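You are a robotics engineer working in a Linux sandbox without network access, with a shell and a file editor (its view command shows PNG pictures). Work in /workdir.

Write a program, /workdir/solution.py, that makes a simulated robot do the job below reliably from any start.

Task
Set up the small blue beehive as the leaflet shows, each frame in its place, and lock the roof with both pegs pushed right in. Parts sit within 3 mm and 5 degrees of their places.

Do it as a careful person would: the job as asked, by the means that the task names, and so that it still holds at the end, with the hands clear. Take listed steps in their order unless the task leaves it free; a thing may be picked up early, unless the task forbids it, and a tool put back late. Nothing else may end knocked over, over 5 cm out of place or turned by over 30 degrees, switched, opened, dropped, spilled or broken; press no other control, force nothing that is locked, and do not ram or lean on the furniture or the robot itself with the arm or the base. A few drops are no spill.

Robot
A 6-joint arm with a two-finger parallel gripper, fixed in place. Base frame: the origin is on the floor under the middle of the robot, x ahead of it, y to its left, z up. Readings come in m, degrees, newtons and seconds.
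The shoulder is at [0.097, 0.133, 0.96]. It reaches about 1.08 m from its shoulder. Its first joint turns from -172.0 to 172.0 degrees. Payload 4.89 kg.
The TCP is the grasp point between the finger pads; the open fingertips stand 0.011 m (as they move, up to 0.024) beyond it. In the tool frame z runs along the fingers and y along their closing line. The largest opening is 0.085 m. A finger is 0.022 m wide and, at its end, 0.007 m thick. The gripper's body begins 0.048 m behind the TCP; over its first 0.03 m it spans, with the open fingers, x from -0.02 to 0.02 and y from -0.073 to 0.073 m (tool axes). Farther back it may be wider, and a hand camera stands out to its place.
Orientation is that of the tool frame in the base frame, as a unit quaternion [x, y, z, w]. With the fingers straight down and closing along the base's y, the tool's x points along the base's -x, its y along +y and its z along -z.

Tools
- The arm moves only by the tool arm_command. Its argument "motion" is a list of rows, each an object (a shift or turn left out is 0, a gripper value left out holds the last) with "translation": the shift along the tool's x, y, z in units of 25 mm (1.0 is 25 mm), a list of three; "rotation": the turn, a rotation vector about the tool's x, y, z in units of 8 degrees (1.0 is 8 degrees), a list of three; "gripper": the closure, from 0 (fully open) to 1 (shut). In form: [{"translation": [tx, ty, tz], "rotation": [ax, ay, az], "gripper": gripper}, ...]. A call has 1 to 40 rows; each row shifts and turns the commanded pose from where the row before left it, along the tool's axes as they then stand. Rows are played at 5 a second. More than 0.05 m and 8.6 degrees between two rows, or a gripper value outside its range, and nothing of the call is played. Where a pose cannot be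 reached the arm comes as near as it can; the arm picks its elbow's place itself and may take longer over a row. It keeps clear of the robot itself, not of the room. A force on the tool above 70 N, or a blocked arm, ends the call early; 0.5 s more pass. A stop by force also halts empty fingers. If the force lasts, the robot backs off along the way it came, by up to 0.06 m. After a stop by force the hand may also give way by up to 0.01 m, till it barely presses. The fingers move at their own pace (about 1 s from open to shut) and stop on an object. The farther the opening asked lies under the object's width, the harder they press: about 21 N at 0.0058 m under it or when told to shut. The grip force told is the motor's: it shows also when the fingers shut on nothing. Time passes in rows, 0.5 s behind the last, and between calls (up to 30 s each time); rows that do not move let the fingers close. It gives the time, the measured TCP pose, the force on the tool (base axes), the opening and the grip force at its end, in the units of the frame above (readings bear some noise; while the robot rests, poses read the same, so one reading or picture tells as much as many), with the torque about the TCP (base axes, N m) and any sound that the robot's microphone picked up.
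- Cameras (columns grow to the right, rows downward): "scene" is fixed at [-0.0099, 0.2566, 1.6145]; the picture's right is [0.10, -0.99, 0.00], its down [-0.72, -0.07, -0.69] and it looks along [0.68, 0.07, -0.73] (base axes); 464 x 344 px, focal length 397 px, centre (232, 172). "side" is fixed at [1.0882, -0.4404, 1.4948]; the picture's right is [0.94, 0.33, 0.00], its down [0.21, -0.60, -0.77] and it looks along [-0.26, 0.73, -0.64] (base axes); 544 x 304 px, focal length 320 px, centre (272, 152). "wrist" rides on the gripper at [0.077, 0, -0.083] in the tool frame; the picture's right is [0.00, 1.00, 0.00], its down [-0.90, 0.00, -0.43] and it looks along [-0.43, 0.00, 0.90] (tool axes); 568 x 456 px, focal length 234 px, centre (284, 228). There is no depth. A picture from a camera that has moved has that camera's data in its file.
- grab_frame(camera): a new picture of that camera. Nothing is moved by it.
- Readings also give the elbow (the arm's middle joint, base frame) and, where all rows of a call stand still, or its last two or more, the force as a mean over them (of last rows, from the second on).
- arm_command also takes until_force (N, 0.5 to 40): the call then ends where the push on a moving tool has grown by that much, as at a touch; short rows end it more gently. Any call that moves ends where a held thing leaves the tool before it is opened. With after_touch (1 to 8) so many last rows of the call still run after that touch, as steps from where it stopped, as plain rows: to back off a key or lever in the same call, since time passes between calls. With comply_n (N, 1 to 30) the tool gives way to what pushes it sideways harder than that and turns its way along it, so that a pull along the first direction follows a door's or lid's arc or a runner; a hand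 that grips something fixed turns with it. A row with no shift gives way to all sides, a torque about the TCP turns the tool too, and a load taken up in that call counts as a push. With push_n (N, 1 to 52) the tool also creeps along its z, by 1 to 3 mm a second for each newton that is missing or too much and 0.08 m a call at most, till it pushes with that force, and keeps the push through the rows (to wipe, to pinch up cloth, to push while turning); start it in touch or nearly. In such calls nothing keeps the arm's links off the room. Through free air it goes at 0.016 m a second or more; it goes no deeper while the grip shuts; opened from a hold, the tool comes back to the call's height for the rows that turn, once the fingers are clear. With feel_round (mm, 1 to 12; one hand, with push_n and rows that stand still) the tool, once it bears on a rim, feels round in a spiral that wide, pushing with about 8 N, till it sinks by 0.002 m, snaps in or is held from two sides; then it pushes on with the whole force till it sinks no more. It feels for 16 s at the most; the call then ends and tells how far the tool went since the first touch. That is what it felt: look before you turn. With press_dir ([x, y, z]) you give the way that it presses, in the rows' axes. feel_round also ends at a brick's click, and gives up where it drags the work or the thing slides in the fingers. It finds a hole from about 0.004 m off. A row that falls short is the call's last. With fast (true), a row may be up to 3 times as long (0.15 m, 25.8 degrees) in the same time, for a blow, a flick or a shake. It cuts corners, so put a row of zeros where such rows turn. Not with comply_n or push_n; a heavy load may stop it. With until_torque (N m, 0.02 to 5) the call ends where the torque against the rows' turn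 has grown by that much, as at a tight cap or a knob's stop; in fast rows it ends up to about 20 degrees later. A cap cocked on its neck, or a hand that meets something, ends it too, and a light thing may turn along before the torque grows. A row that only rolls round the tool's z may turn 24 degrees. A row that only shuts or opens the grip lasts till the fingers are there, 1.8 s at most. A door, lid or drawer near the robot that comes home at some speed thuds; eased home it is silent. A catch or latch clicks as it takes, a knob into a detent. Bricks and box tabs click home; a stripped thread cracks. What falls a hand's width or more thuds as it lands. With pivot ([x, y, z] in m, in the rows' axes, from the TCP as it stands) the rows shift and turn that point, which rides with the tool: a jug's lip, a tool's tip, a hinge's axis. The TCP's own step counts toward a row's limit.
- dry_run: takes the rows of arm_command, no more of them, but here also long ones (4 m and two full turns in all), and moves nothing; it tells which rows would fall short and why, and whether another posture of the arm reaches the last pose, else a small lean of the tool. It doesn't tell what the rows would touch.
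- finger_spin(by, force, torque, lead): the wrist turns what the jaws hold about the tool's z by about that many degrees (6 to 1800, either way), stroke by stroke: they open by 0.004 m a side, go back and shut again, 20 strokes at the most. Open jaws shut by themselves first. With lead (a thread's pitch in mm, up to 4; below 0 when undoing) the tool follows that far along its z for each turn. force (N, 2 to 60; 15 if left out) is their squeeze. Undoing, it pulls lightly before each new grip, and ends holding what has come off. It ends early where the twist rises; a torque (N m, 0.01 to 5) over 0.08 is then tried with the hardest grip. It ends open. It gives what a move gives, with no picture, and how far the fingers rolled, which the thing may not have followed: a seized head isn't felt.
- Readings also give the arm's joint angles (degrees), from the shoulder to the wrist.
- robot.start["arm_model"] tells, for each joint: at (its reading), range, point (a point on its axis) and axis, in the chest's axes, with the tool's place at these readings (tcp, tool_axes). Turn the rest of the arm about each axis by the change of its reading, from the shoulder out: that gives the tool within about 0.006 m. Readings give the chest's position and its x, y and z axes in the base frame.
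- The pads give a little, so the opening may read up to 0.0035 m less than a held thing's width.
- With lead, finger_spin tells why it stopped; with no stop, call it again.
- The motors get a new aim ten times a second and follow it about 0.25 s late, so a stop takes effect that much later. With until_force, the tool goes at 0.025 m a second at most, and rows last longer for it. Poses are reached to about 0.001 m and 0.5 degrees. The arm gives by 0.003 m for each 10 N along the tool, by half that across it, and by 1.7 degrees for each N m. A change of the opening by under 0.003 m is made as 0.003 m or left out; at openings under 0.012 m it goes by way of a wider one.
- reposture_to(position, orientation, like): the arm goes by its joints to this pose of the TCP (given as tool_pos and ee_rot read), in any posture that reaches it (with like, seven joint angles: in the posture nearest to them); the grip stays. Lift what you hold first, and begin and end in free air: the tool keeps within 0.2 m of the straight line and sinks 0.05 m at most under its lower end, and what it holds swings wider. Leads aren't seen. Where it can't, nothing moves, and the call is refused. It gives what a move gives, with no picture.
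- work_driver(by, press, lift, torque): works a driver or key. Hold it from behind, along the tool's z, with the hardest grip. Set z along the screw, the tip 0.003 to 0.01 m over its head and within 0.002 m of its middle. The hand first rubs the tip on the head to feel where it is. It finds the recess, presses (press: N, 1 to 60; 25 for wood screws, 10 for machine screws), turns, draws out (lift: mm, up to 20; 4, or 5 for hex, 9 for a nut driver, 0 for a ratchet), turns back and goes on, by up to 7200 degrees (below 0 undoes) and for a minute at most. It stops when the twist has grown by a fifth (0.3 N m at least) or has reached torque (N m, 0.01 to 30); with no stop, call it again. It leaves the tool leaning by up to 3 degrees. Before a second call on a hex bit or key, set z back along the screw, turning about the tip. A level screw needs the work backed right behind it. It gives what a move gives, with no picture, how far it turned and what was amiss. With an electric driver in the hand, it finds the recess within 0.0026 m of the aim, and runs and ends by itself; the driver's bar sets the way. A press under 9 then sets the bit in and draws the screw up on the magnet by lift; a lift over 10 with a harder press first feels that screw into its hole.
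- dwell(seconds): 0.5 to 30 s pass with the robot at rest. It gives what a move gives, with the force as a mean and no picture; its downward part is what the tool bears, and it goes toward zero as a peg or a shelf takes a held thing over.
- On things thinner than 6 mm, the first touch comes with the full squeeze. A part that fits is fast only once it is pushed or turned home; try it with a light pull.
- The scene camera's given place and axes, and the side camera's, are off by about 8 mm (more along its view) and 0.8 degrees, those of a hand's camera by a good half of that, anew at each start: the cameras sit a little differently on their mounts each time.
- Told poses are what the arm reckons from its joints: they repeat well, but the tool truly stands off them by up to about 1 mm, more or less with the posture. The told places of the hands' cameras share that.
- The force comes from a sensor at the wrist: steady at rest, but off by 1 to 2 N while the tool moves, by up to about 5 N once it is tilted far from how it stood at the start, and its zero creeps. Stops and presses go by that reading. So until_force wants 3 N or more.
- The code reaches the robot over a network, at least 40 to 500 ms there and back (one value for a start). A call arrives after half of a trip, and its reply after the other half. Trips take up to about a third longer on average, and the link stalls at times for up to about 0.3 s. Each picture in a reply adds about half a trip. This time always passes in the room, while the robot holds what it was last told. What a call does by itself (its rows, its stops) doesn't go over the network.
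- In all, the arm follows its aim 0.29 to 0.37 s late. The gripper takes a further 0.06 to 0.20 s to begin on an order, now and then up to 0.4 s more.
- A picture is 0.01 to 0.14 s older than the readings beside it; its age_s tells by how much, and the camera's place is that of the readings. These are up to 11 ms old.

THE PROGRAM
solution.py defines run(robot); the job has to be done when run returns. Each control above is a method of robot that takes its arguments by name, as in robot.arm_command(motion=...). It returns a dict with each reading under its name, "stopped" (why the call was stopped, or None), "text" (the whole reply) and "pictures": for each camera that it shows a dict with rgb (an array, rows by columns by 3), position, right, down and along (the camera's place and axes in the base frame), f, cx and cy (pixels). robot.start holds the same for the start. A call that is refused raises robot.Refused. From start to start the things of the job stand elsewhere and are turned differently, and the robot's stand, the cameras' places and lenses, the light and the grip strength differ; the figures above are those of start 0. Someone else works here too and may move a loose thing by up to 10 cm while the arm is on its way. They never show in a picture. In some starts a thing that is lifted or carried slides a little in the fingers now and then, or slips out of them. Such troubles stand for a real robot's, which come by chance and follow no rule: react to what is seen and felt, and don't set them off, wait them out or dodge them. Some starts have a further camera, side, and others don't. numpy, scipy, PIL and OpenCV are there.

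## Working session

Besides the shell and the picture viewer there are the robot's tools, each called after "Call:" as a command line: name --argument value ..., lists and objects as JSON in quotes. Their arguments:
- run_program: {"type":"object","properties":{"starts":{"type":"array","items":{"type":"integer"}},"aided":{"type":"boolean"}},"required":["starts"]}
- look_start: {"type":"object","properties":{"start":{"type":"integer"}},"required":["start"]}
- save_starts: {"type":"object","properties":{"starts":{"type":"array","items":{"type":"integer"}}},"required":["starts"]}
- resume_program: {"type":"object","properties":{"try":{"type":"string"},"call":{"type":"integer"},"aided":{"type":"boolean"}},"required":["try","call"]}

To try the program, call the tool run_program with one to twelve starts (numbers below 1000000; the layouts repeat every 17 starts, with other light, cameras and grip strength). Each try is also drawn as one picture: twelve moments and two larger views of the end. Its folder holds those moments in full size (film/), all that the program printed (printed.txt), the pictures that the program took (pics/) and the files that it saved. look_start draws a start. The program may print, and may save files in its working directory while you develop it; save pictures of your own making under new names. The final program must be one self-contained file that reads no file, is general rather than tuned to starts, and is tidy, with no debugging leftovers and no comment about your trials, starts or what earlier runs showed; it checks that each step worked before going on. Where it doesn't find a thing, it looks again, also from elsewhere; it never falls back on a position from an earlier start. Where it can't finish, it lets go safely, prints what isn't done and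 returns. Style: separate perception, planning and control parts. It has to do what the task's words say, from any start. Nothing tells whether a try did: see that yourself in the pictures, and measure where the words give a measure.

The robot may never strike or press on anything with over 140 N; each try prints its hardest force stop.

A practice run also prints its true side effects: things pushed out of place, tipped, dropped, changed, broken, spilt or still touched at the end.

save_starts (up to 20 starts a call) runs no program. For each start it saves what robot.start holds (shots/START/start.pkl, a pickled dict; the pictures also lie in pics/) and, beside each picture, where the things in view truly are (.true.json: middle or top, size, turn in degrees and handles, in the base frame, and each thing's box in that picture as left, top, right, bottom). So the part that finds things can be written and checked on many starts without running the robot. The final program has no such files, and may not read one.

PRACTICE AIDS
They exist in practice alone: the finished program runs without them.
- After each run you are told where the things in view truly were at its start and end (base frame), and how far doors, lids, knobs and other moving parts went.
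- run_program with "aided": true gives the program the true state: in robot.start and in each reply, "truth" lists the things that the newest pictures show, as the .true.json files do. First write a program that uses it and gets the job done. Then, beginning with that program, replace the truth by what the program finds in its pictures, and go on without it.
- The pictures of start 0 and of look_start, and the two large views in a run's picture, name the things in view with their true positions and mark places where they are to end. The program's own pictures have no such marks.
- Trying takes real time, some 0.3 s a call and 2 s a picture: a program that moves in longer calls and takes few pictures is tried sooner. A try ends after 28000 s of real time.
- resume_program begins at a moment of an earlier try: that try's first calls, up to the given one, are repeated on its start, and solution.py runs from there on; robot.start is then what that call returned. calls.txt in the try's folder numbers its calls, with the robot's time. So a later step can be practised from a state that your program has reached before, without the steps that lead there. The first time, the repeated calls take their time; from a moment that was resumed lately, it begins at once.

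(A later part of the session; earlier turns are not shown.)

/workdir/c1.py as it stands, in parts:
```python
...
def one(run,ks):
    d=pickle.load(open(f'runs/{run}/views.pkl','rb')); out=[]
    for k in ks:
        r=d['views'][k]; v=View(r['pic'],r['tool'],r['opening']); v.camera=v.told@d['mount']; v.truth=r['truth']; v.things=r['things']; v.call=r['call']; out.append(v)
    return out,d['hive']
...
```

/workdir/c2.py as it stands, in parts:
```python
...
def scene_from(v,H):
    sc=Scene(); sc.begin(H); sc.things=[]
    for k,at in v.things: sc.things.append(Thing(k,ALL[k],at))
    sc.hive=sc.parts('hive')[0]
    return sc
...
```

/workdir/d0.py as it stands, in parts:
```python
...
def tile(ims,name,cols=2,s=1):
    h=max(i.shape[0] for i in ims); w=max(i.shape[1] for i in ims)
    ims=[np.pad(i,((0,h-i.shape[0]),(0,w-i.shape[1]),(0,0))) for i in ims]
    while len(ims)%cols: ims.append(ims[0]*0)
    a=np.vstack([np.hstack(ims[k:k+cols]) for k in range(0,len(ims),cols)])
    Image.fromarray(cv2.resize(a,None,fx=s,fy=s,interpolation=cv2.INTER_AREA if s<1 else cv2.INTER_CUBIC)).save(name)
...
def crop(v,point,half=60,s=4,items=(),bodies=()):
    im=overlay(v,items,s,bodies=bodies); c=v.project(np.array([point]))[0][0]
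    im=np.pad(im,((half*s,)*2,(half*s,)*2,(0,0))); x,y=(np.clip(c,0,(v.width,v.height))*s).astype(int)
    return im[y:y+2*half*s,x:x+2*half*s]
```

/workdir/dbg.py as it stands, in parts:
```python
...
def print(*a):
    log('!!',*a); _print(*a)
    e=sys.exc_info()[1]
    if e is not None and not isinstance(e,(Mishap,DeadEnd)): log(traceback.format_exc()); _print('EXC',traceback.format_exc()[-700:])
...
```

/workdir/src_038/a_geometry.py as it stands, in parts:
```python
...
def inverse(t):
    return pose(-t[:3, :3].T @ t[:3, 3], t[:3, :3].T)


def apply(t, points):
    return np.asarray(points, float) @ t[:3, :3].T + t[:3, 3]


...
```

```bash
cd /workdir && cat src/d2_fallen.py; cat x11.py; cat w9.py; cat c1.py; cat c2.py; cat d0.py
```

```text
# ======================================================================================
# Perception: parts that have fallen and may lie in any way
# ======================================================================================

ANYHOW = freedom(10, 10)
QUARTER_TURNS = [pose(rotation=matrix) for matrix in Rotation.create_group("O").as_matrix()]


def along_edges(ends, count):
    """Evenly spread points on each of many straight edges, given by their ends."""
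    shares = ((np.arange(count) + 0.5) / count)[:, None]
    return ends[:, None, 0] * (1 - shares) + ends[:, None, 1] * shares


def off_edges(points, ends):
    """How far each of the points is from each of the straight edges."""
    runs = ends[:, 1] - ends[:, 0]
    offsets = points[:, None] - ends[:, 0]
    shares = np.clip(np.sum(offsets * runs, -1) / np.sum(runs * runs, -1), 0, 1)
    return np.linalg.norm(offsets - shares[..., None] * runs, axis=-1)


def picture_edges(view, colour):
    """The straight edges in a picture that border on a colour, each as the rays through its two ends."""
    detector, found = cv2.createLineSegmentDetector(), [np.zeros((0, 1, 4))]
    grey, red_green, yellow_blue = np.moveaxis(view.signal, 2, 0)
    for image in (90 * np.log1p(grey / 16), 128 + 200 * red_green / (grey + 30), 60 + 150 * yellow_blue / (grey + 30)):
        lines = detector.detect(np.clip(image, 0, 255).astype(np.uint8))[0]
        found += [] if lines is None else [lines]
    ends = np.vstack(found).reshape(-1, 2, 2)
    wanted = view.open_sight
    if colour:
        wanted = cv2.dilate(cv2.blur(view.colours.like(colour).astype(np.float32), (3, 3)), np.ones((5, 5), np.uint8))
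    keep = (np.linalg.norm(ends[:, 0] - ends[:, 1], axis=1) > 8) & (sample(wanted, along_edges(ends, 5)).mean(1) > 0.35)
    return view.rays(ends[keep])


def edge_evidence(view, ends):
    """How clearly a view shows each of these edges in space, from 0 to 1."""
    pixels, inside = view.project(along_edges(ends, 7))
    runs = pixels[:, -1] - pixels[:, 0]
    columns, rows = np.moveaxis(np.rint(pixels).astype(int) * inside[..., None], 2, 0)
    return (view.edge_map(0)[layer_of(runs[:, ::-1] * (-1, 1))[:, None], rows, columns] * inside).mean(1) / 255


def crossings(view, rays, other, other_rays):
    """Where in space the edges of one view would be if they were edges of another view: their numbers and ends."""
    normals = unit(np.cross(other_rays[:, 0], other_rays[:, 1]))
    depths = (normals @ (other.eye - view.eye))[:, None] / (np.einsum("iek,jk->ije", rays, normals) + 1e-12)
    steep = np.abs(unit(np.cross(rays[:, 0], rays[:, 1])) @ normals.T) < 0.985
    i, j = np.nonzero(steep & ((depths > 0.06) & (depths < 0.6)).all(2))
    ends = view.eye + depths[i, j][..., None] * rays[i]
    runs = other_rays[j, 1] - other_rays[j, 0]
    one, two = (np.sort(np.einsum("iek,ik->ie", sight, runs)) for sight in (unit(ends - other.eye), other_rays[j]))
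    shared = np.minimum(one[:, 1], two[:, 1]) - np.maximum(one[:, 0], two[:, 0])
    keep = shared > 0.45 * np.maximum(one[:, 1] - one[:, 0], two[:, 1] - two[:, 0])
    return i[keep], ends[keep]


def space_edges(views, colour, middle, reach, bodies):
    """Straight edges in space round a point that belong to none of the known bodies, the clearest first."""
    rays, found = [picture_edges(view, colour) for view in views], []
    for view, own in zip(views, rays):
        others = [(other, theirs) for other, theirs in zip(views, rays) if other is not view]
        numbers, ends = map(np.concatenate, zip(*(crossings(view, own, *other) for other in others)))
        scores = sum(np.square(edge_evidence(other, ends)) for other, _ in others)
        free = room_at(along_edges(ends, 3).reshape(-1, 3), bodies).reshape(-1, 3)
        known = np.abs(free).max(1) < 2 * MM
        scores *= np.where(known, 1.5, free.min(1) > -2 * MM)
        order = np.argsort(-scores)
        best = order[np.unique(numbers[order], return_index=True)[1]]
        best = best[(scores[best] > 0.5) & ~known[best] & (np.linalg.norm(ends[best, 0] - middle, axis=1) < reach)]
        found += zip(scores[best] * np.linalg.norm(ends[best, 0] - ends[best, 1], axis=1) ** 0.3, ends[best])
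    edges = np.zeros((0, 2, 3))
    for _, ends in sorted(found, key=lambda pair: -pair[0]):
        if len(edges) < 200 and (off_edges(ends, edges).max(0) > 2.5 * MM).all():
            edges = np.vstack([edges, [ends]])
    return edges


def corner_frames(edges, slack):
    """For each two edges that are square to each other, in both orders: the frame that they span and their ends in it.

    Its x runs along the first edge, its y along the second, and its z leads from the one to the other.
    """
    runs = unit(edges[:, 1] - edges[:, 0])
    i, j = np.nonzero(np.abs(runs @ runs.T) < slack)
    z = unit(np.cross(runs[i], runs[j]))
    axes = np.stack([runs[i], np.cross(z, runs[i]), z], -1)
    first, second = ((edges[k] - edges[i, :1]) @ axes for k in (i, j))
    across = second[:, :, 0].mean(1)[:, None]
    frames = np.tile(np.eye(4), (len(i), 1, 1))
    frames[:, :3, :3], frames[:, :3, 3] = axes, edges[i, 0] + across * runs[i]
    return frames, np.column_stack([first[:, :, 0] - across, second[:, :, 1], second[:, :, 2].mean(1)]), i < j


def corner_poses(shape, edges):
    """All poses that lay two of the shape's straight edges on two of these edges in space."""
    own_frames, own_ends, _ = corner_frames(np.vstack([shape.straight, shape.straight[:, ::-1]]), 0.01)
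    to_part = np.linalg.inv(own_frames)
    frames, ends, once = corner_frames(edges, 0.13)
    poses = [np.zeros((0, 4, 4))]
    for frame, seen in zip(frames[once], ends[once]):
        over = ((own_ends - seen) * (1, -1, 1, -1, 0)).max(1)
        poses.append(frame @ to_part[(over < 4 * MM) & (np.abs(own_ends[:, 4] - seen[4]) < 2 * MM)])
    return np.vstack(poses)


def rough_scores(shape, views, poses):
    """How well each of very many poses matches the edges in the views, without regard to what hides what."""
    index = np.flatnonzero(np.isin(shape.kinds, Shape.SHARP))
    index = index[np.linspace(0, len(index) - 1, 90).astype(int)]
    points, tangents = shape.points[index].T, shape.tangents[index].T
    scores = np.zeros(len(poses))
    for view, first in itertools.product(views, range(0, len(poses), 2000)):
        moved = inverse(view.camera) @ poses[first:first + 2000]
        axes = moved[:, :3, :3]
        local, runs = axes @ points + moved[:, :3, 3:], axes @ tangents
        facing = np.minimum(*(np.sum(local * (axes @ side[index].T), 1) for side in (shape.normals, shape.others))) < 0
        flat = local[:, :2] / np.maximum(local[:, 2:], 1e-3)
        runs = runs[:, :2] - flat * runs[:, 2:]
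        layers = layer_of(np.column_stack([-runs[:, 1].ravel(), runs[:, 0].ravel()])).reshape(facing.shape)
        columns, rows = (np.clip(np.rint(view.centre[k] + view.focal * flat[:, k]), 0, size - 1).astype(int)
                         for k, size in enumerate((view.width, view.height)))
        scores[first:first + 2000] += np.sum(facing * (view.edge_map(1)[layers, rows, columns] / 255 - 0.2), 1)
    return scores


def guess_poses(kind, views, middle, reach, bodies, count=14):
    """Rough poses of a part that lies anyhow round a point, from the straight edges that the views agree on."""
    shape = SHAPES[kind]
    poses = corner_poses(shape, space_edges(views, BODY_COLOURS.get(kind), middle, reach, bodies))
    marks = np.vstack([solid.middle + 0.8 * (solid.corners[:8] - solid.middle) for solid in shape.solids])
    points = np.einsum("kij,nj->kni", poses[:, :3, :3], marks) + poses[:, None, :3, 3]
    free = room_at(points.reshape(-1, 3), bodies).reshape(points.shape[:2]).min(1) > -3 * MM
    poses, points = poses[free], np.sort(points[free], 1)
    scores, best = rough_scores(shape, views, poses), []
    while len(best) < count and np.isfinite(scores).any():
        best.append(poses[scores.argmax()])
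        scores[np.linalg.norm(points - points[scores.argmax()], axis=2).max(1) < 5 * MM] = -np.inf
    return best


def likeliest(shape, views, guesses, bodies):
    """The best fit of a part that lies anyhow: from these guesses, or turned so that it fills the same room."""
    def best_of(poses):
        fits = [fit(shape, views, at, ANYHOW, (5, 4, 3, 2, 1.5, 1.5), bodies) for at in poses]
        return max((found for found in fits if not overlaps(shape, found.at, bodies, 3 * MM)),
                   key=lambda found: found.evidence, default=Fit(np.eye(4)))

    found, size = best_of(guesses), np.ptp(shape.corners, axis=0)
    alike = [pose(shape.middle) @ turned @ pose(-shape.middle) for turned in QUARTER_TURNS
             if np.abs(np.abs(turned[:3, :3] @ size) - size).max() < 6 * MM]
    other = best_of([found.at @ turned for turned in alike]) if found.count else found
    return other if other.evidence > found.evidence + 5 else found


def frame_kind(views, at, bodies):
    """Tells the feeder and the two kinds of frame apart, by the colour of the body and by the red mark on top."""
    def lead(colour, xs, ys, zs):
        points = apply(at, MM * np.array(list(itertools.product(xs, ys, zs))))
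        return sum(np.sum(view.values_at(view.colours.like(colour), points, bodies) - 0.3) for view in views)

    bodies = [(SHAPES["wax frame"].solids, at), *bodies]
    comb = (-9.5, 9.5), (-20, 0, 20), (-35, -45, -55)
    if lead("green", *comb) + lead("green", (-9, 9), span(54, 9), (0.5,)) > 0:
        return "feeder"
    marked = (check(SHAPES["honey frame"].only("mark"), views, at, bodies).good(0.6, 40)
              or lead("red", (-3, 3), span(28, 7), (0.5,)) > lead("yellow", *comb))
    return "honey frame" if marked else "wax frame"
from c2 import *
vs,H=one('039_start12',range(24,29)); ims=[crop(v,apply(H,(-0.19,0.03,0.05)),80,3) for v in vs]
print([ (o['name'],(apply(inverse(H),o['centre'])*1000).round(),o['yaw'],o.get('tilt')) for o in vs[0].truth if 'frame' in o['name']])
tile(ims,'v/a.png',3)
from c2 import *
import re
L=open('runs/031_start2/log.txt').read().split('\n'); i=max(k for k,l in enumerate(L) if l.startswith('DROP')); print('\n'.join(l[:150] for l in L[i:i+12]))
vs,H=one('031_start2',range(51,56)); sc=scene_from(vs[0],H); kind='honey frame'; shape=SHAPES[kind]
print([(t.kind,(apply(inverse(H),t.middle)*1000).round()) for t in sc.things if t.kind in FRAMES])
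mid=apply(H,(-0.15,0.03,0.05))
g=guess_poses(kind,vs,mid,0.25,sc.bodies())
for at in g[:8]:
    f=fit(shape,vs,at,ANYHOW,(5,4,3,2,1.5,1.5),sc.occluders()); print((apply(inverse(H)@f.at,shape.middle)*1000).round(),round(f.support,2),f.count,overlaps(shape,f.at,sc.occluders(),3*MM))
b=likeliest(shape,vs,g,sc.occluders()); print(b.support,b.count,apply(inverse(H)@b.at,shape.middle),frame_kind(vs,b.at,sc.occluders()))
tile([crop(v,np.array((0.583,0.538,0.853)),70,3,[(shape,b.at)],sc.occluders()) for v in vs],'v/a.png',3)
from d0 import *
def one(run,ks):
    d=pickle.load(open(f'runs/{run}/views.pkl','rb')); out=[]
    for k in ks:
        r=d['views'][k]; v=View(r['pic'],r['tool'],r['opening']); v.camera=v.told@d['mount']; v.truth=r['truth']; v.things=r['things']; v.call=r['call']; out.append(v)
    return out,d['hive']
if __name__=='__main__':
    vs,H=one('014_start0',[87,89,90])
    ims=[crop(v,apply(H,(x,-0.08,0.086)),50,4) for v,x in zip(vs,(0.054,0.054,0.0))]
    vs,H=one('014_start9',[77,78,79])
    ims+=[crop(v,apply(H,(0.022,0.258,0.08)),100,2) for v in vs]
    tile(ims,'v/a.png',3)
from c1 import *
def scene_from(v,H):
    sc=Scene(); sc.begin(H); sc.things=[]
    for k,at in v.things: sc.things.append(Thing(k,ALL[k],at))
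    sc.hive=sc.parts('hive')[0]
    return sc
def planner_of(run):
    import re
    k=int(re.search(r'start(\d+)',run).group(1))
    return Planner(pickle.load(open(f'shots/{k%17}/start.pkl','rb')))
if __name__=='__main__':
    vs,H=one('018_start33',[77]); v=vs[0]; sc=scene_from(v,H); pl=planner_of('018_start33')
    for d in (0,10,20,25,40,70):
        tool=v.tool@shift(z=d*MM)
        print(d,[(t.kind,round(1000*pl.free(tool,Load(0.03),[(t.shape.solids,t.at)]),1)) for t in sc.things if pl.free(tool,Load(0.03),[(t.shape.solids,t.at)])<0.029], apply(inverse(H),tool[:3,3])*1000, (inverse(H)@tool)[:3,2],(inverse(H)@tool)[:3,0])
    ims=[v.rgb]
    vs,H=one('018_start32',[90]); v=vs[0]
    ims.append(overlay(v,[(SHAPES['peg'],at) for k,at in v.things if k=='peg'],1))
    tile(ims,'v/a.png',2)
import numpy as np, pickle, cv2, time, json, glob
from dev import *
exec(source('abcdefghi'))
def wrap(d): return (d+180.0)%360.0-180.0
np.set_printoptions(precision=2,suppress=True,linewidth=160)
def load(run):
    d=pickle.load(open(f'runs/{run}/views.pkl','rb')); out=[]
    for r in d['views']:
        v=View(r['pic'],r['tool'],r['opening']); v.camera=v.told@d['mount']; v.tag=r['tag']; v.truth=r['truth']; out.append(v)
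    return out,d['hive']
def tile(ims,name,cols=2,s=1):
    h=max(i.shape[0] for i in ims); w=max(i.shape[1] for i in ims)
    ims=[np.pad(i,((0,h-i.shape[0]),(0,w-i.shape[1]),(0,0))) for i in ims]
    while len(ims)%cols: ims.append(ims[0]*0)
    a=np.vstack([np.hstack(ims[k:k+cols]) for k in range(0,len(ims),cols)])
    Image.fromarray(cv2.resize(a,None,fx=s,fy=s,interpolation=cv2.INTER_AREA if s<1 else cv2.INTER_CUBIC)).save(name)
def overlay(v,items,s=3,crop=None,bodies=()):
    im=cv2.resize(v.rgb,None,fx=s,fy=s,interpolation=cv2.INTER_CUBIC); allp=[]
    for shape,at in items:
        idx,px,n=edge_points(v,shape,at,bodies); allp.append(px)
        for p in px: cv2.circle(im,tuple(np.round(((p+0.5)*s-0.5)*4).astype(int)),3,(255,0,0),-1,cv2.LINE_AA,2)
    if crop is not None and len(np.vstack(allp)):
        px=np.vstack(allp); lo=np.maximum((px.min(0)-crop)*s,0).astype(int); hi=((px.max(0)+crop)*s).astype(int); im=im[lo[1]:hi[1],lo[0]:hi[0]]
    return im
def show6(t): d=untwist(t); return np.r_[d[:3]*1000,np.degrees(d[3:])]
RUNS=[f'009_start{k}' for k in (0,2,3,5,6,9,11,14,16)]
NAMES={'red-marked honey frame':'honey','pale wax frame':'wax','frame feeder':'feeder','entrance gate':'gate','crown board':'crown','queen cage':'cage','cork bung':'cork','hive roof':'roof','roof peg':'peg','hive body':'hive'}
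def truth_pose(o):
    n=NAMES.get(o['name']); c=flat_pose(*o['centre'],o['yaw'])
    if n in('honey','wax','feeder'): return c@shift(z=0.0425)
    if n=='gate': return c@shift(z=-0.026)
    if n=='crown': return c@shift(z=-0.0145)
    if n=='cage': return c@turn(Y,o['tilt'])@shift(z=-0.027)
    if n=='cork': return c@shift(z=-0.0115)
    if n=='roof': return c@shift(z=-0.059)
    if n=='peg': return c@shift(y=0.0015)
    if n=='hive': return c@shift(0,0.0165,-0.058)
def truths(vs):
    d={}
    for v in vs:
        for o in v.truth or []:
            if o['name'] in NAMES: d[(o['name'],tuple(o['centre']))]=o
    return [(NAMES[o['name']],truth_pose(o),o) for o in d.values()]
def loadrun(run):
    d=pickle.load(open(f'runs/{run}/views.pkl','rb')); out=[]
    for r in d['views']:
        v=View(r['pic'],r['tool'],r['opening']); v.camera=v.told@d['mount']; v.truth=r['truth']; v.things=r['things']; v.call=r['call']; out.append(v)
    return out,d['hive']
ALL=dict(SHAPES,hive=HIVE,board=BOARD,rack=RACK,holder=HOLDER)
def edge_report(shape,items,reach=2.5):
    acc={}
    for v,at,bodies in items:
        idx,px,n=edge_points(v,shape,at,bodies)
        if len(idx)<3: continue
        e=shape.edges[idx]; miss,clear=nearest_edges(v,px,n,e,reach); cr=crowded(px,n,e)
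        terms=motion_terms(v,apply(at,shape.points[idx]),n)@at[:3,:3]*MM
        for k in np.unique(e):
            m=(e==k)&(clear>0.4)&~cr
            if m.sum()>=2: acc.setdefault(k,[]).append((terms[m],miss[m]))
    for k,l in sorted(acc.items()):
        if shape.kinds[shape.edges==k][0]==2: continue
        A=np.vstack([a for a,b in l]); b=np.concatenate([b for a,b in l]); w0=np.concatenate([np.full(len(b),1/len(b)) for a,b in l]); x=np.zeros(3)
        for it in range(8):
            w=w0/(1+((b-A@x)/0.5)**2); N=A.T@(A*w[:,None])/0.3**2+np.eye(3)/9; x=np.linalg.solve(N,A.T@(w*b)/0.3**2)
        p=shape.points[shape.edges==k].mean(0)*1000; t=shape.tangents[shape.edges==k][0]
        print(f'{k:3d} {shape.tags[k]:8s} dir {"xyz"[np.abs(t).argmax()]} at',p,'->',p+x,'sd',np.sqrt(np.diag(np.linalg.inv(N))),len(l),'rms %.2f'%np.median(np.abs(b-A@x)))
KIND={'red-marked honey frame':'honey frame','pale wax frame':'wax frame','frame feeder':'feeder','entrance gate':'gate','crown board':'crown board','queen cage':'queen cage','cork bung':'cork','hive roof':'roof','roof peg':'peg','hive body':'hive'}
def truth_of(v,kind,near):
    os_=[o for o in v.truth or [] if KIND.get(o['name'])==kind]
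    return min(os_,key=lambda o:np.linalg.norm(np.array(o['centre'])-near),default=None)
def believed(vs,k,kind,near=None):
    """pose of the thing after view k was used (the one nearest to the tool)"""
    v=vs[min(k+1,len(vs)-1)]; near=vs[k].tool[:3,3] if near is None else near
    return min((at for n,at in v.things if n==kind),key=lambda at:np.linalg.norm(at[:3,3]-near))
def crop(v,point,half=60,s=4,items=(),bodies=()):
    im=overlay(v,items,s,bodies=bodies); c=v.project(np.array([point]))[0][0]
    im=np.pad(im,((half*s,)*2,(half*s,)*2,(0,0))); x,y=(np.clip(c,0,(v.width,v.height))*s).astype(int)
    return im[y:y+2*half*s,x:x+2*half*s]
```

```bash
cd /workdir && cat > x12.py <<'E'
from c2 import *
vs,H=one('039_start13',range(77,87)); ims=[crop(v,apply(H,(-0.33,0.025,0.045)),80,3) for v in vs[:6]]
print([ (o['name'],(apply(inverse(H),o['centre'])*1000).round(),o['yaw'],o.get('tilt')) for v in vs[:2] for o in v.truth if 'frame' in o['name']])
sc=scene_from(vs[0],H)
print([(t.kind,(apply(inverse(H),t.middle)*1000).round()) for t in sc.things])
tile(ims,'v/a.png',3)
E
python x12.py; tail -60 runs/039_start13/log.txt | cut -c1-170; cat src/d1_find.py
```

```text
[('red-marked honey frame', array([35., -0., 67.]), -45.0, 0), ('pale wax frame', array([-37.,  -1.,  67.]), -45.0, 0), ('pale wax frame', array([-331.,   25.,   42.]), -119.0, 83), ('red-marked honey frame', array([-72.,  -1.,  67.]), -45.0, 0), ('frame feeder', array([-271.,   30.,   54.]), -44.0, 0), ('red-marked honey frame', array([35., -0., 67.]), -45.0, 0), ('pale wax frame', array([-37.,  -1.,  67.]), -45.0, 0), ('pale wax frame', array([-331.,   25.,   42.]), -119.0, 83), ('red-marked honey frame', array([-72.,  -1.,  67.]), -45.0, 0), ('frame feeder', array([-271.,   30.,   54.]), -44.0, 0)]
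[('hive', array([  0., -17.,  58.])), ('board', array([  1., -55.,  -7.])), ('roof', array([282.,  70.,  60.])), ('crown board', array([-349., -151.,   14.])), ('feeder', array([-275.,   30.,   54.])), ('honey frame', array([-72.,  -0.,  67.])), ('wax frame', array([-36.,  -0.,  67.])), ('gate', array([  0., -72.,  38.])), ('queen cage', array([ 156., -215.,   27.])), ('cork', array([ 304., -180.,   11.])), ('peg', array([ 185., -147.,    8.])), ('peg', array([  98., -213.,    8.])), ('rack', array([-275.,   30.,   45.])), ('holder', array([ 337., -141.,   20.])), ('honey frame', array([35., -0., 68.]))]
   stray wax frame v[97, 98, 99, 100, 101] near [-440. -140.] None
   stray wax frame v[102, 103, 104, 105, 106] near [ 0. 90.] None
   stray wax frame v[107, 108, 109, 110, 111] near [   0. -140.] None
   stray wax frame v[112, 113, 114, 115, 116] near [220.  90.] None
   stray wax frame v[117, 118, 119, 120, 121] near [ 220. -140.] None
   stray wax frame v[122, 123, 124, 125, 126] near [440.  90.] None
   stray wax frame v[127, 128, 129, 130, 131] near [ 440. -140.] None
== wax frame in slot 3 #316 t=1014
   stray wax frame v[132, 133, 134, 135, 136] near [  0. -17.] None
   stray wax frame v[137, 138, 139, 140, 141] near [ 0. 90.] [-15.   7. 114.] tilt 77
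   refit wax frame v[137, 138, 139, 140, 141, 142, 143, 144] False d=[0.0 0.0 0.0 0.0 0.0 0.0] 0.53/1355 0.53/1353 0.42/1371 0.42/1371 0.53/1350 0.53/1350
   stray wax frame v[145, 146, 147, 148, 149] near [   0. -140.] None
   stray wax frame v[150, 151, 152, 153, 154] near [220.  90.] [81. -3. 72.] tilt 4
   refit wax frame v[150, 151, 152, 153, 154, 155, 156, 157] False d=[0.0 0.0 0.0 0.0 0.0 0.0] 0.58/711 0.61/711 0.57/626 0.57/626 0.64/711 0.64/711 0.37/340
   stray wax frame v[158, 159, 160, 161, 162] near [-220.   90.] None
   stray wax frame v[163, 164, 165, 166, 167] near [ 220. -140.] None
   stray wax frame v[168, 169, 170, 171, 172] near [-220. -140.] None
   stray wax frame v[173, 174, 175, 176, 177] near [440.  90.] None
   stray wax frame v[178, 179, 180, 181, 182] near [-440.   90.] None
   stray wax frame v[183, 184, 185, 186, 187] near [ 440. -140.] None
   stray wax frame v[188, 189, 190, 191, 192] near [-440. -140.] None
   stray wax frame v[193, 194, 195, 196, 197] near [  0. -17.] None
   stray wax frame v[198, 199, 200, 201, 202] near [ 0. 90.] None
   stray wax frame v[203, 204, 205, 206, 207] near [   0. -140.] None
   stray wax frame v[208, 209, 210, 211, 212] near [220.  90.] None
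   stray wax frame v[213, 214, 215, 216, 217] near [-220.   90.] None
   stray wax frame v[218, 219, 220, 221, 222] near [ 220. -140.] None
   stray wax frame v[223, 224, 225, 226, 227] near [-220. -140.] None
   stray wax frame v[228, 229, 230, 231, 232] near [440.  90.] None
   stray wax frame v[233, 234, 235, 236, 237] near [-440.   90.] None
   stray wax frame v[238, 239, 240, 241, 242] near [ 440. -140.] None
   #556 follow False left=[3.0 -1.1 -2.5 -0.5 0.1 -0.2]
!! wax frame in slot 3: the arm did not get through
== wax frame in slot 3 #556 t=1957
   track hive v[243, 244, 245] True d=[-0.0 0.5 0.3 0.1 0.0 0.0] 0.89/1900
   stray wax frame v[246, 247, 248, 249, 250] near [  0. -16.] None
   stray wax frame v[251, 252, 253, 254, 255] near [ 0. 90.] None
   stray wax frame v[256, 257, 258, 259, 260] near [   0. -140.] None
   stray wax frame v[261, 262, 263, 264, 265] near [220.  90.] [77. -3. 72.] tilt 2
   refit wax frame v[261, 262, 263, 264, 265, 266, 267, 268] False d=[0.0 0.0 0.0 0.0 0.0 0.0] 0.56/662 0.59/661 0.44/585 0.45/585 0.59/661 0.59/661 0.31/351
   stray wax frame v[269, 270, 271, 272, 273] near [-220.   90.] None
   stray wax frame v[274, 275, 276, 277, 278] near [ 220. -140.] None
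   stray wax frame v[279, 280, 281, 282, 283] near [-220. -140.] None
   stray wax frame v[284, 285, 286, 287, 288] near [440.  90.] None
   stray wax frame v[289, 290, 291, 292, 293] near [-440.   90.] None
   stray wax frame v[294, 295, 296, 297, 298] near [ 440. -140.] None
   stray wax frame v[299, 300, 301, 302, 303] near [-440. -140.] None
   stray wax frame v[304, 305, 306, 307, 308] near [  0. -16.] None
   stray wax frame v[309, 310, 311, 312, 313] near [ 0. 90.] None
   stray wax frame v[314, 315, 316, 317, 318] near [   0. -140.] None
   stray wax frame v[319, 320, 321, 322, 323] near [220.  90.] [79. -3. 71.] tilt 2
   refit wax frame v[319, 320, 321, 322, 323, 324, 325, 326] False d=[0.0 0.0 0.0 0.0 0.0 0.0] 0.52/707 0.54/704 0.45/621 0.45/621 0.54/704 0.53/704
   stray wax frame v[327, 328, 329, 330, 331] near [-220.   90.] None
   stray wax frame v[332, 333, 334, 335, 336] near [ 220. -140.] None
   stray wax frame v[337, 338, 339, 340, 341] near [-220. -140.] None
   stray wax frame v[342, 343, 344, 345, 346] near [440.  90.] None
   stray wax frame v[347, 348, 349, 350, 351] near [-440.   90.] None
   stray wax frame v[352, 353, 354, 355, 356] near [ 440. -140.] None
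   stray wax frame v[357, 358, 359, 360, 361] near [-440. -140.] None
!! gave up (the wax frame was not found); not done: wax frame in slot 3, feeder in slot 5, crown board on the hive, cork in the round hole, queen cage in the slot, roof o
# ======================================================================================
# Perception: finding parts
# ======================================================================================

def ramp(values, low, high):
    return np.clip((values - low) / (high - low), 0, 1)


class Colours:
    """How much each pixel of a picture looks like each of the kit's colours, from 0 to 1."""

    def __init__(self, rgb, valid):
        red, green, blue = np.moveaxis(rgb.astype(np.float32), -1, 0)
        total = red + green + blue + 30
        self.valid = valid
        self.redder, self.yellower = 100 * (red - green) / total, 100 * (green - blue) / total
        self.light = total / (np.percentile(total[valid], 65) if valid.any() else 1.0)

    def like(self, colour):
        redder, yellower, light = self.redder, self.yellower, self.light
        return self.valid * {
            "blue": lambda: ramp(redder + yellower, 0, -5),
            "red": lambda: ramp(redder - yellower, 10, 18) * ramp(redder, 20, 27),
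            "green": lambda: ramp(redder, 0, -5) * ramp(yellower, 3, 8),
            "yellow": lambda: ramp(yellower - redder, 1, 6) * ramp(yellower, 11, 15) * ramp(redder, -2, 3),
            "pink": lambda: ramp(redder, 4, 8) * ramp(yellower, 4, 1.5) * ramp(light, 0.5, 0.8),
            "grey": lambda: ramp(np.hypot(redder, yellower), 7, 4) * ramp(light, 0.4, 0.6),
            "wood": lambda: ramp(redder, 2, 5) * ramp(redder, 24, 18) * ramp(yellower, 3, 6) * ramp(light, 0.6, 0.85),
            "brown": lambda: ramp(redder, 2, 6) * ramp(redder, 28, 22) * ramp(light, 0.95, 0.7),
            "dark": lambda: ramp(light, 0.8, 0.5)}[colour]()


class Chart:
    """A level rectangle of the room, drawn from the views as seen from straight above."""

    def __init__(self, views, frame, size, cell):
        self.frame, self.cell = frame, cell
        self.counts = np.rint(np.asarray(size) / cell).astype(int)
        xs, ys = (cell * (np.arange(count) - count / 2) for count in self.counts)
        points = apply(frame, np.dstack([*np.meshgrid(xs, ys), np.zeros(self.counts[::-1])]))
        self.cover = np.zeros(self.counts[::-1], np.float32)
        rgb = np.zeros((*self.cover.shape, 3), np.float32)
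        field = np.zeros(self.cover.shape, np.complex64)
        for view in views:
            pixels = view.project(points)[0].astype(np.float32)
            steep = (view.eye[2] - frame[2, 3]) / np.linalg.norm(points - view.eye, axis=2)
            weight = (cv2.remap(view.open_sight, pixels, None, cv2.INTER_NEAREST) * np.maximum(steep, 0) ** 3
                      * (steep > 0.45)).astype(np.float32)
            if weight.any():
                left, top, width, height = cv2.boundingRect((weight > 0).astype(np.uint8))
                part = np.s_[top:top + height, left:left + width]
                signal, seen = (cv2.remap(image, pixels[part], None, cv2.INTER_LINEAR, borderMode=cv2.BORDER_REPLICATE)
                                for image in (view.signal, view.rgb))
                field[part] += weight[part] * edge_field(signal)
                rgb[part] += weight[part][..., None] * seen
                self.cover += weight
        self.colours = Colours(rgb / np.maximum(self.cover, 1e-3)[..., None], self.cover > 0)
        self.layers = edge_layers(field / np.maximum(self.cover, 1e-3), 1)

    def total(self, images, offsets):
        """The mean of the images, each moved back by its offset in the chart's plane."""
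        cells = np.rint(offsets[:, :2] / self.cell).astype(int)
        rows, columns = self.cover.shape
        total = np.zeros((rows, columns), np.uint16)
        for image, (x, y) in zip(images, cells):
            if abs(x) < columns and abs(y) < rows:
                total[max(-y, 0):rows - max(y, 0), max(-x, 0):columns - max(x, 0)] += \
                    image[max(y, 0):rows + min(y, 0), max(x, 0):columns + min(x, 0)]
        return total * np.float32(1 / 255 / len(cells))

    def matches(self, face, count):
        """The best places for a part's top face in the chart, each as a score and a pose of the part."""
        likeness = {colour: (255 * self.colours.like(colour)).astype(np.uint8) for colour in face.colours}
        step = min(12.0, np.degrees(2.5 * self.cell / face.radius))
        yaws = np.linspace(0, face.period, int(face.period / step) + 1, endpoint=False)
        best, best_yaw = np.zeros_like(self.cover), np.zeros_like(self.cover)
        for yaw in yaws:
            turned = turn(Z, yaw)
            score = np.sqrt(np.multiply(*(
                self.total([self.layers[k] for k in layer_of(apply(turned, normals))], apply(turned, points))
                for points, normals in face.sides)))
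            for colour, points in face.colours.items():
                score *= 0.15 + 0.85 * self.total([likeness[colour]] * len(points), apply(turned, points))
            best_yaw[score > best] = yaw
            np.maximum(best, score, out=best)
        found = []
        for _ in range(count):
            row, column = np.unravel_index(best.argmax(), best.shape)
            place = self.cell * (np.array([column, row]) - self.counts / 2)
            found.append((float(best[row, column]),
                          self.frame @ flat_pose(*place, 0, best_yaw[row, column]) @ face.to_part))
            cv2.circle(best, (int(column), int(row)), int(14 * MM / self.cell), 0, -1)
        return found


class Face:
    """The top face by which a resting part is found: points on its outline, and points that have known colours.

    `rest` is the part's pose over the ground, `centre` the middle of the face (mm, in the part's frame), and the
    outline repeats after a turn by `period`. Edges along and across count apart, so that stripes do not match.
    """

    def __init__(self, shape, rest, centre, period, tags=None, **colours):
        middle = apply(rest, MM * np.array(centre, float))
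        self.height, self.period = middle[2], period
        self.to_part = pose(-middle) @ rest
        self.colours = {colour: MM * np.array([(x, y, 0) for x, y in spots]) for colour, spots in colours.items()}
        points = apply(self.to_part, shape.points)
        normals = np.cross(shape.tangents @ rest[:3, :3].T, Z)
        on_face = ((np.abs(points[:, 2]) < 4 * MM) & (np.linalg.norm(normals, axis=1) > 0.95)
                   & np.isin(shape.kinds, Shape.SHARP) & np.isin(shape.point_tags, tags or shape.tags))
        self.radius = np.linalg.norm(points[on_face], axis=1).max()
        self.sides = []
        for across in (False, True):
            chosen = np.flatnonzero(on_face & ((np.abs(normals[:, 0]) > np.abs(normals[:, 1])) == across))
            chosen = chosen[np.linspace(0, len(chosen) - 1, min(len(chosen), 20)).astype(int)]
            self.sides.append((points[chosen] * (1, 1, 0), normals[chosen]))


def resting(shape, rotation):
    """The pose of a part that lies on the ground, turned this way."""
    return shift(z=-apply(rotation, shape.corners)[:, 2].min()) @ rotation


def lattice(xs, ys):
    return list(itertools.product(xs, ys))


HIVE, BOARD, RACK, HOLDER = hive_shape(), board_shape(), rack_shape(), holder_shape()
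SHAPES = {"roof": roof_shape(), "crown board": crown_shape(), "feeder": frame_shape("feeder"),
          "honey frame": frame_shape("honey"), "wax frame": frame_shape("wax"), "gate": gate_shape(),
          "queen cage": cage_shape(), "cork": cork_shape(), "peg": peg_shape()}
COUNTS = dict.fromkeys(SHAPES, 1) | {"honey frame": 2, "wax frame": 2, "peg": 2}
BODY_COLOURS = {"feeder": "green", "gate": "yellow", "queen cage": "pink", "roof": "grey", "peg": "brown"}


def top_faces(kind):
    """The faces that a part of this kind shows from above as it stands or lies."""
    shape, upright, racked = SHAPES[kind], np.eye(4), shift(z=97 * MM)
    face = functools.partial(Face, shape)
    if kind == "roof":
        return [face(upright, (0, 0, 118), 180, ["handle"], brown=lattice((-40, -20, 0, 20, 40), (0,)),
                     grey=lattice((-60, 0, 60), (-35, 35)))]
    if kind == "crown board":
        return [face(upright, (0, 0, 11), 360, dark=[(-18, -9), (-18, 9), (69, 0), (75, 0)])]
    if kind == "feeder":
        return [face(racked, (0, 0, 0), 180, green=lattice((-9, 9), (-50, 0, 50)))]
    if kind == "honey frame":
        return [face(racked, (0, 0, 0), 180, red=lattice((-3, 3), (-28, 0, 28)))]
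    if kind == "wax frame":
        return [face(racked, (0, 0, 0), 180, wood=lattice((-4, 4), (-52, -25, 0, 25, 52)))]
    if kind == "gate":
        return [face(upright, (0, 0, 52), 180, yellow=lattice((-18, -6, 6, 18), (0,)))]
    if kind == "queen cage":
        return [face(upright, (0, 0, 54), 180, pink=lattice((-4, 4), (-12, 0, 12))),
                face(resting(shape, turn(Y, 86)), (-5, 0, 27), 180, pink=lattice((-23, 0, 23), (-12, 12)))]
    if kind == "cork":
        return [face(upright, (0, 0, 23), 1, ["head"], wood=lattice((-6, 6), (-6, 6)))]
    return [face(shift(z=8 * MM), (0, -12, 8), 180, ["head"], brown=lattice((-4, 4), (-8, 0, 8)))]


def tumbled_faces(kind):
    """Further faces of the small parts, whose edges are too short or round to find them by once they have tumbled."""
    shape = SHAPES[kind]
    if kind == "cork":
        upside_down, on_side = resting(shape, turn(X, 180)), resting(shape, turn(X, 90))
        return [Face(shape, upside_down, (0, 0, 0), 1, ["stub"], wood=lattice((-4, 4), (-4, 4))),
                Face(cork_section(), on_side, (0, 0, 14), 360, wood=lattice((-5, 0, 5), (-5, 0, 8)))]
    if kind == "peg":
        return [Face(shape, resting(shape, turn(X, 90)), (0, 0, 0), 90, ["head"], brown=lattice((-6, 6), (-6, 6)))]
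    return []


def nearest_views(views, point, count):
    """The views that show a point best."""
    showing = [view for view in views if view.sees(point[None])[0]]
    return sorted(showing, key=lambda view: np.linalg.norm(view.eye - point))[:count]


def overlaps(shape, at, bodies, depth=1.5 * MM):
    """Whether a part at this pose would stand inside one of the bodies."""
    cores = [solid.middle for solid in shape.solids]
    return (np.mean(room_at(apply(at, shape.surface), bodies) < -depth) > 0.03
            or room_at(apply(at, cores), bodies).min() < -depth - 1.5 * MM)


def borne(point, bodies):
    """Whether something lies right under a point."""
    return room_at([point - 3 * MM * Z], bodies)[0] < 0


def find(shape, faces, views, area, size, levels, bodies, count):
    """Poses of up to `count` parts that rest on one of the levels of an area with one of these faces up."""
    matches = []
    for face, level in itertools.product(faces, levels):
        chart = Chart(views, area @ shift(z=level + face.height), size, 1.5 * MM)
        for score, at in chart.matches(face, count + 6):
            top = at @ inverse(face.to_part)
            if score > 0.26 and borne(top[:3, 3] - face.height * Z, bodies) and not overlaps(shape, at, bodies):
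                matches.append((score, top, face))
    fits = []
    for score, top, face in sorted(matches, key=lambda match: -match[0])[:count + 6]:
        near = nearest_views(views, top[:3, 3], 4)
        if not near:
            continue
        for angle in (0, 180) if face.period == 180 else (0,):
            found = settle(shape, near, top @ turn(Z, angle) @ face.to_part, 3, 6, bodies=bodies, tries=1)
            if found.good(max(0.45, 0.85 - score), 50) and stands_out(shape, near, found.at, bodies):
                fits.append((score + found.support * found.count / (found.count + 30), found.at))
    poses = []
    for _, at in sorted(fits, key=lambda pair: -pair[0]):
        if len(poses) < count and not overlaps(shape, at, bodies + [(shape.solids, other) for other in poses]):
            poses.append(at)
    return poses
```

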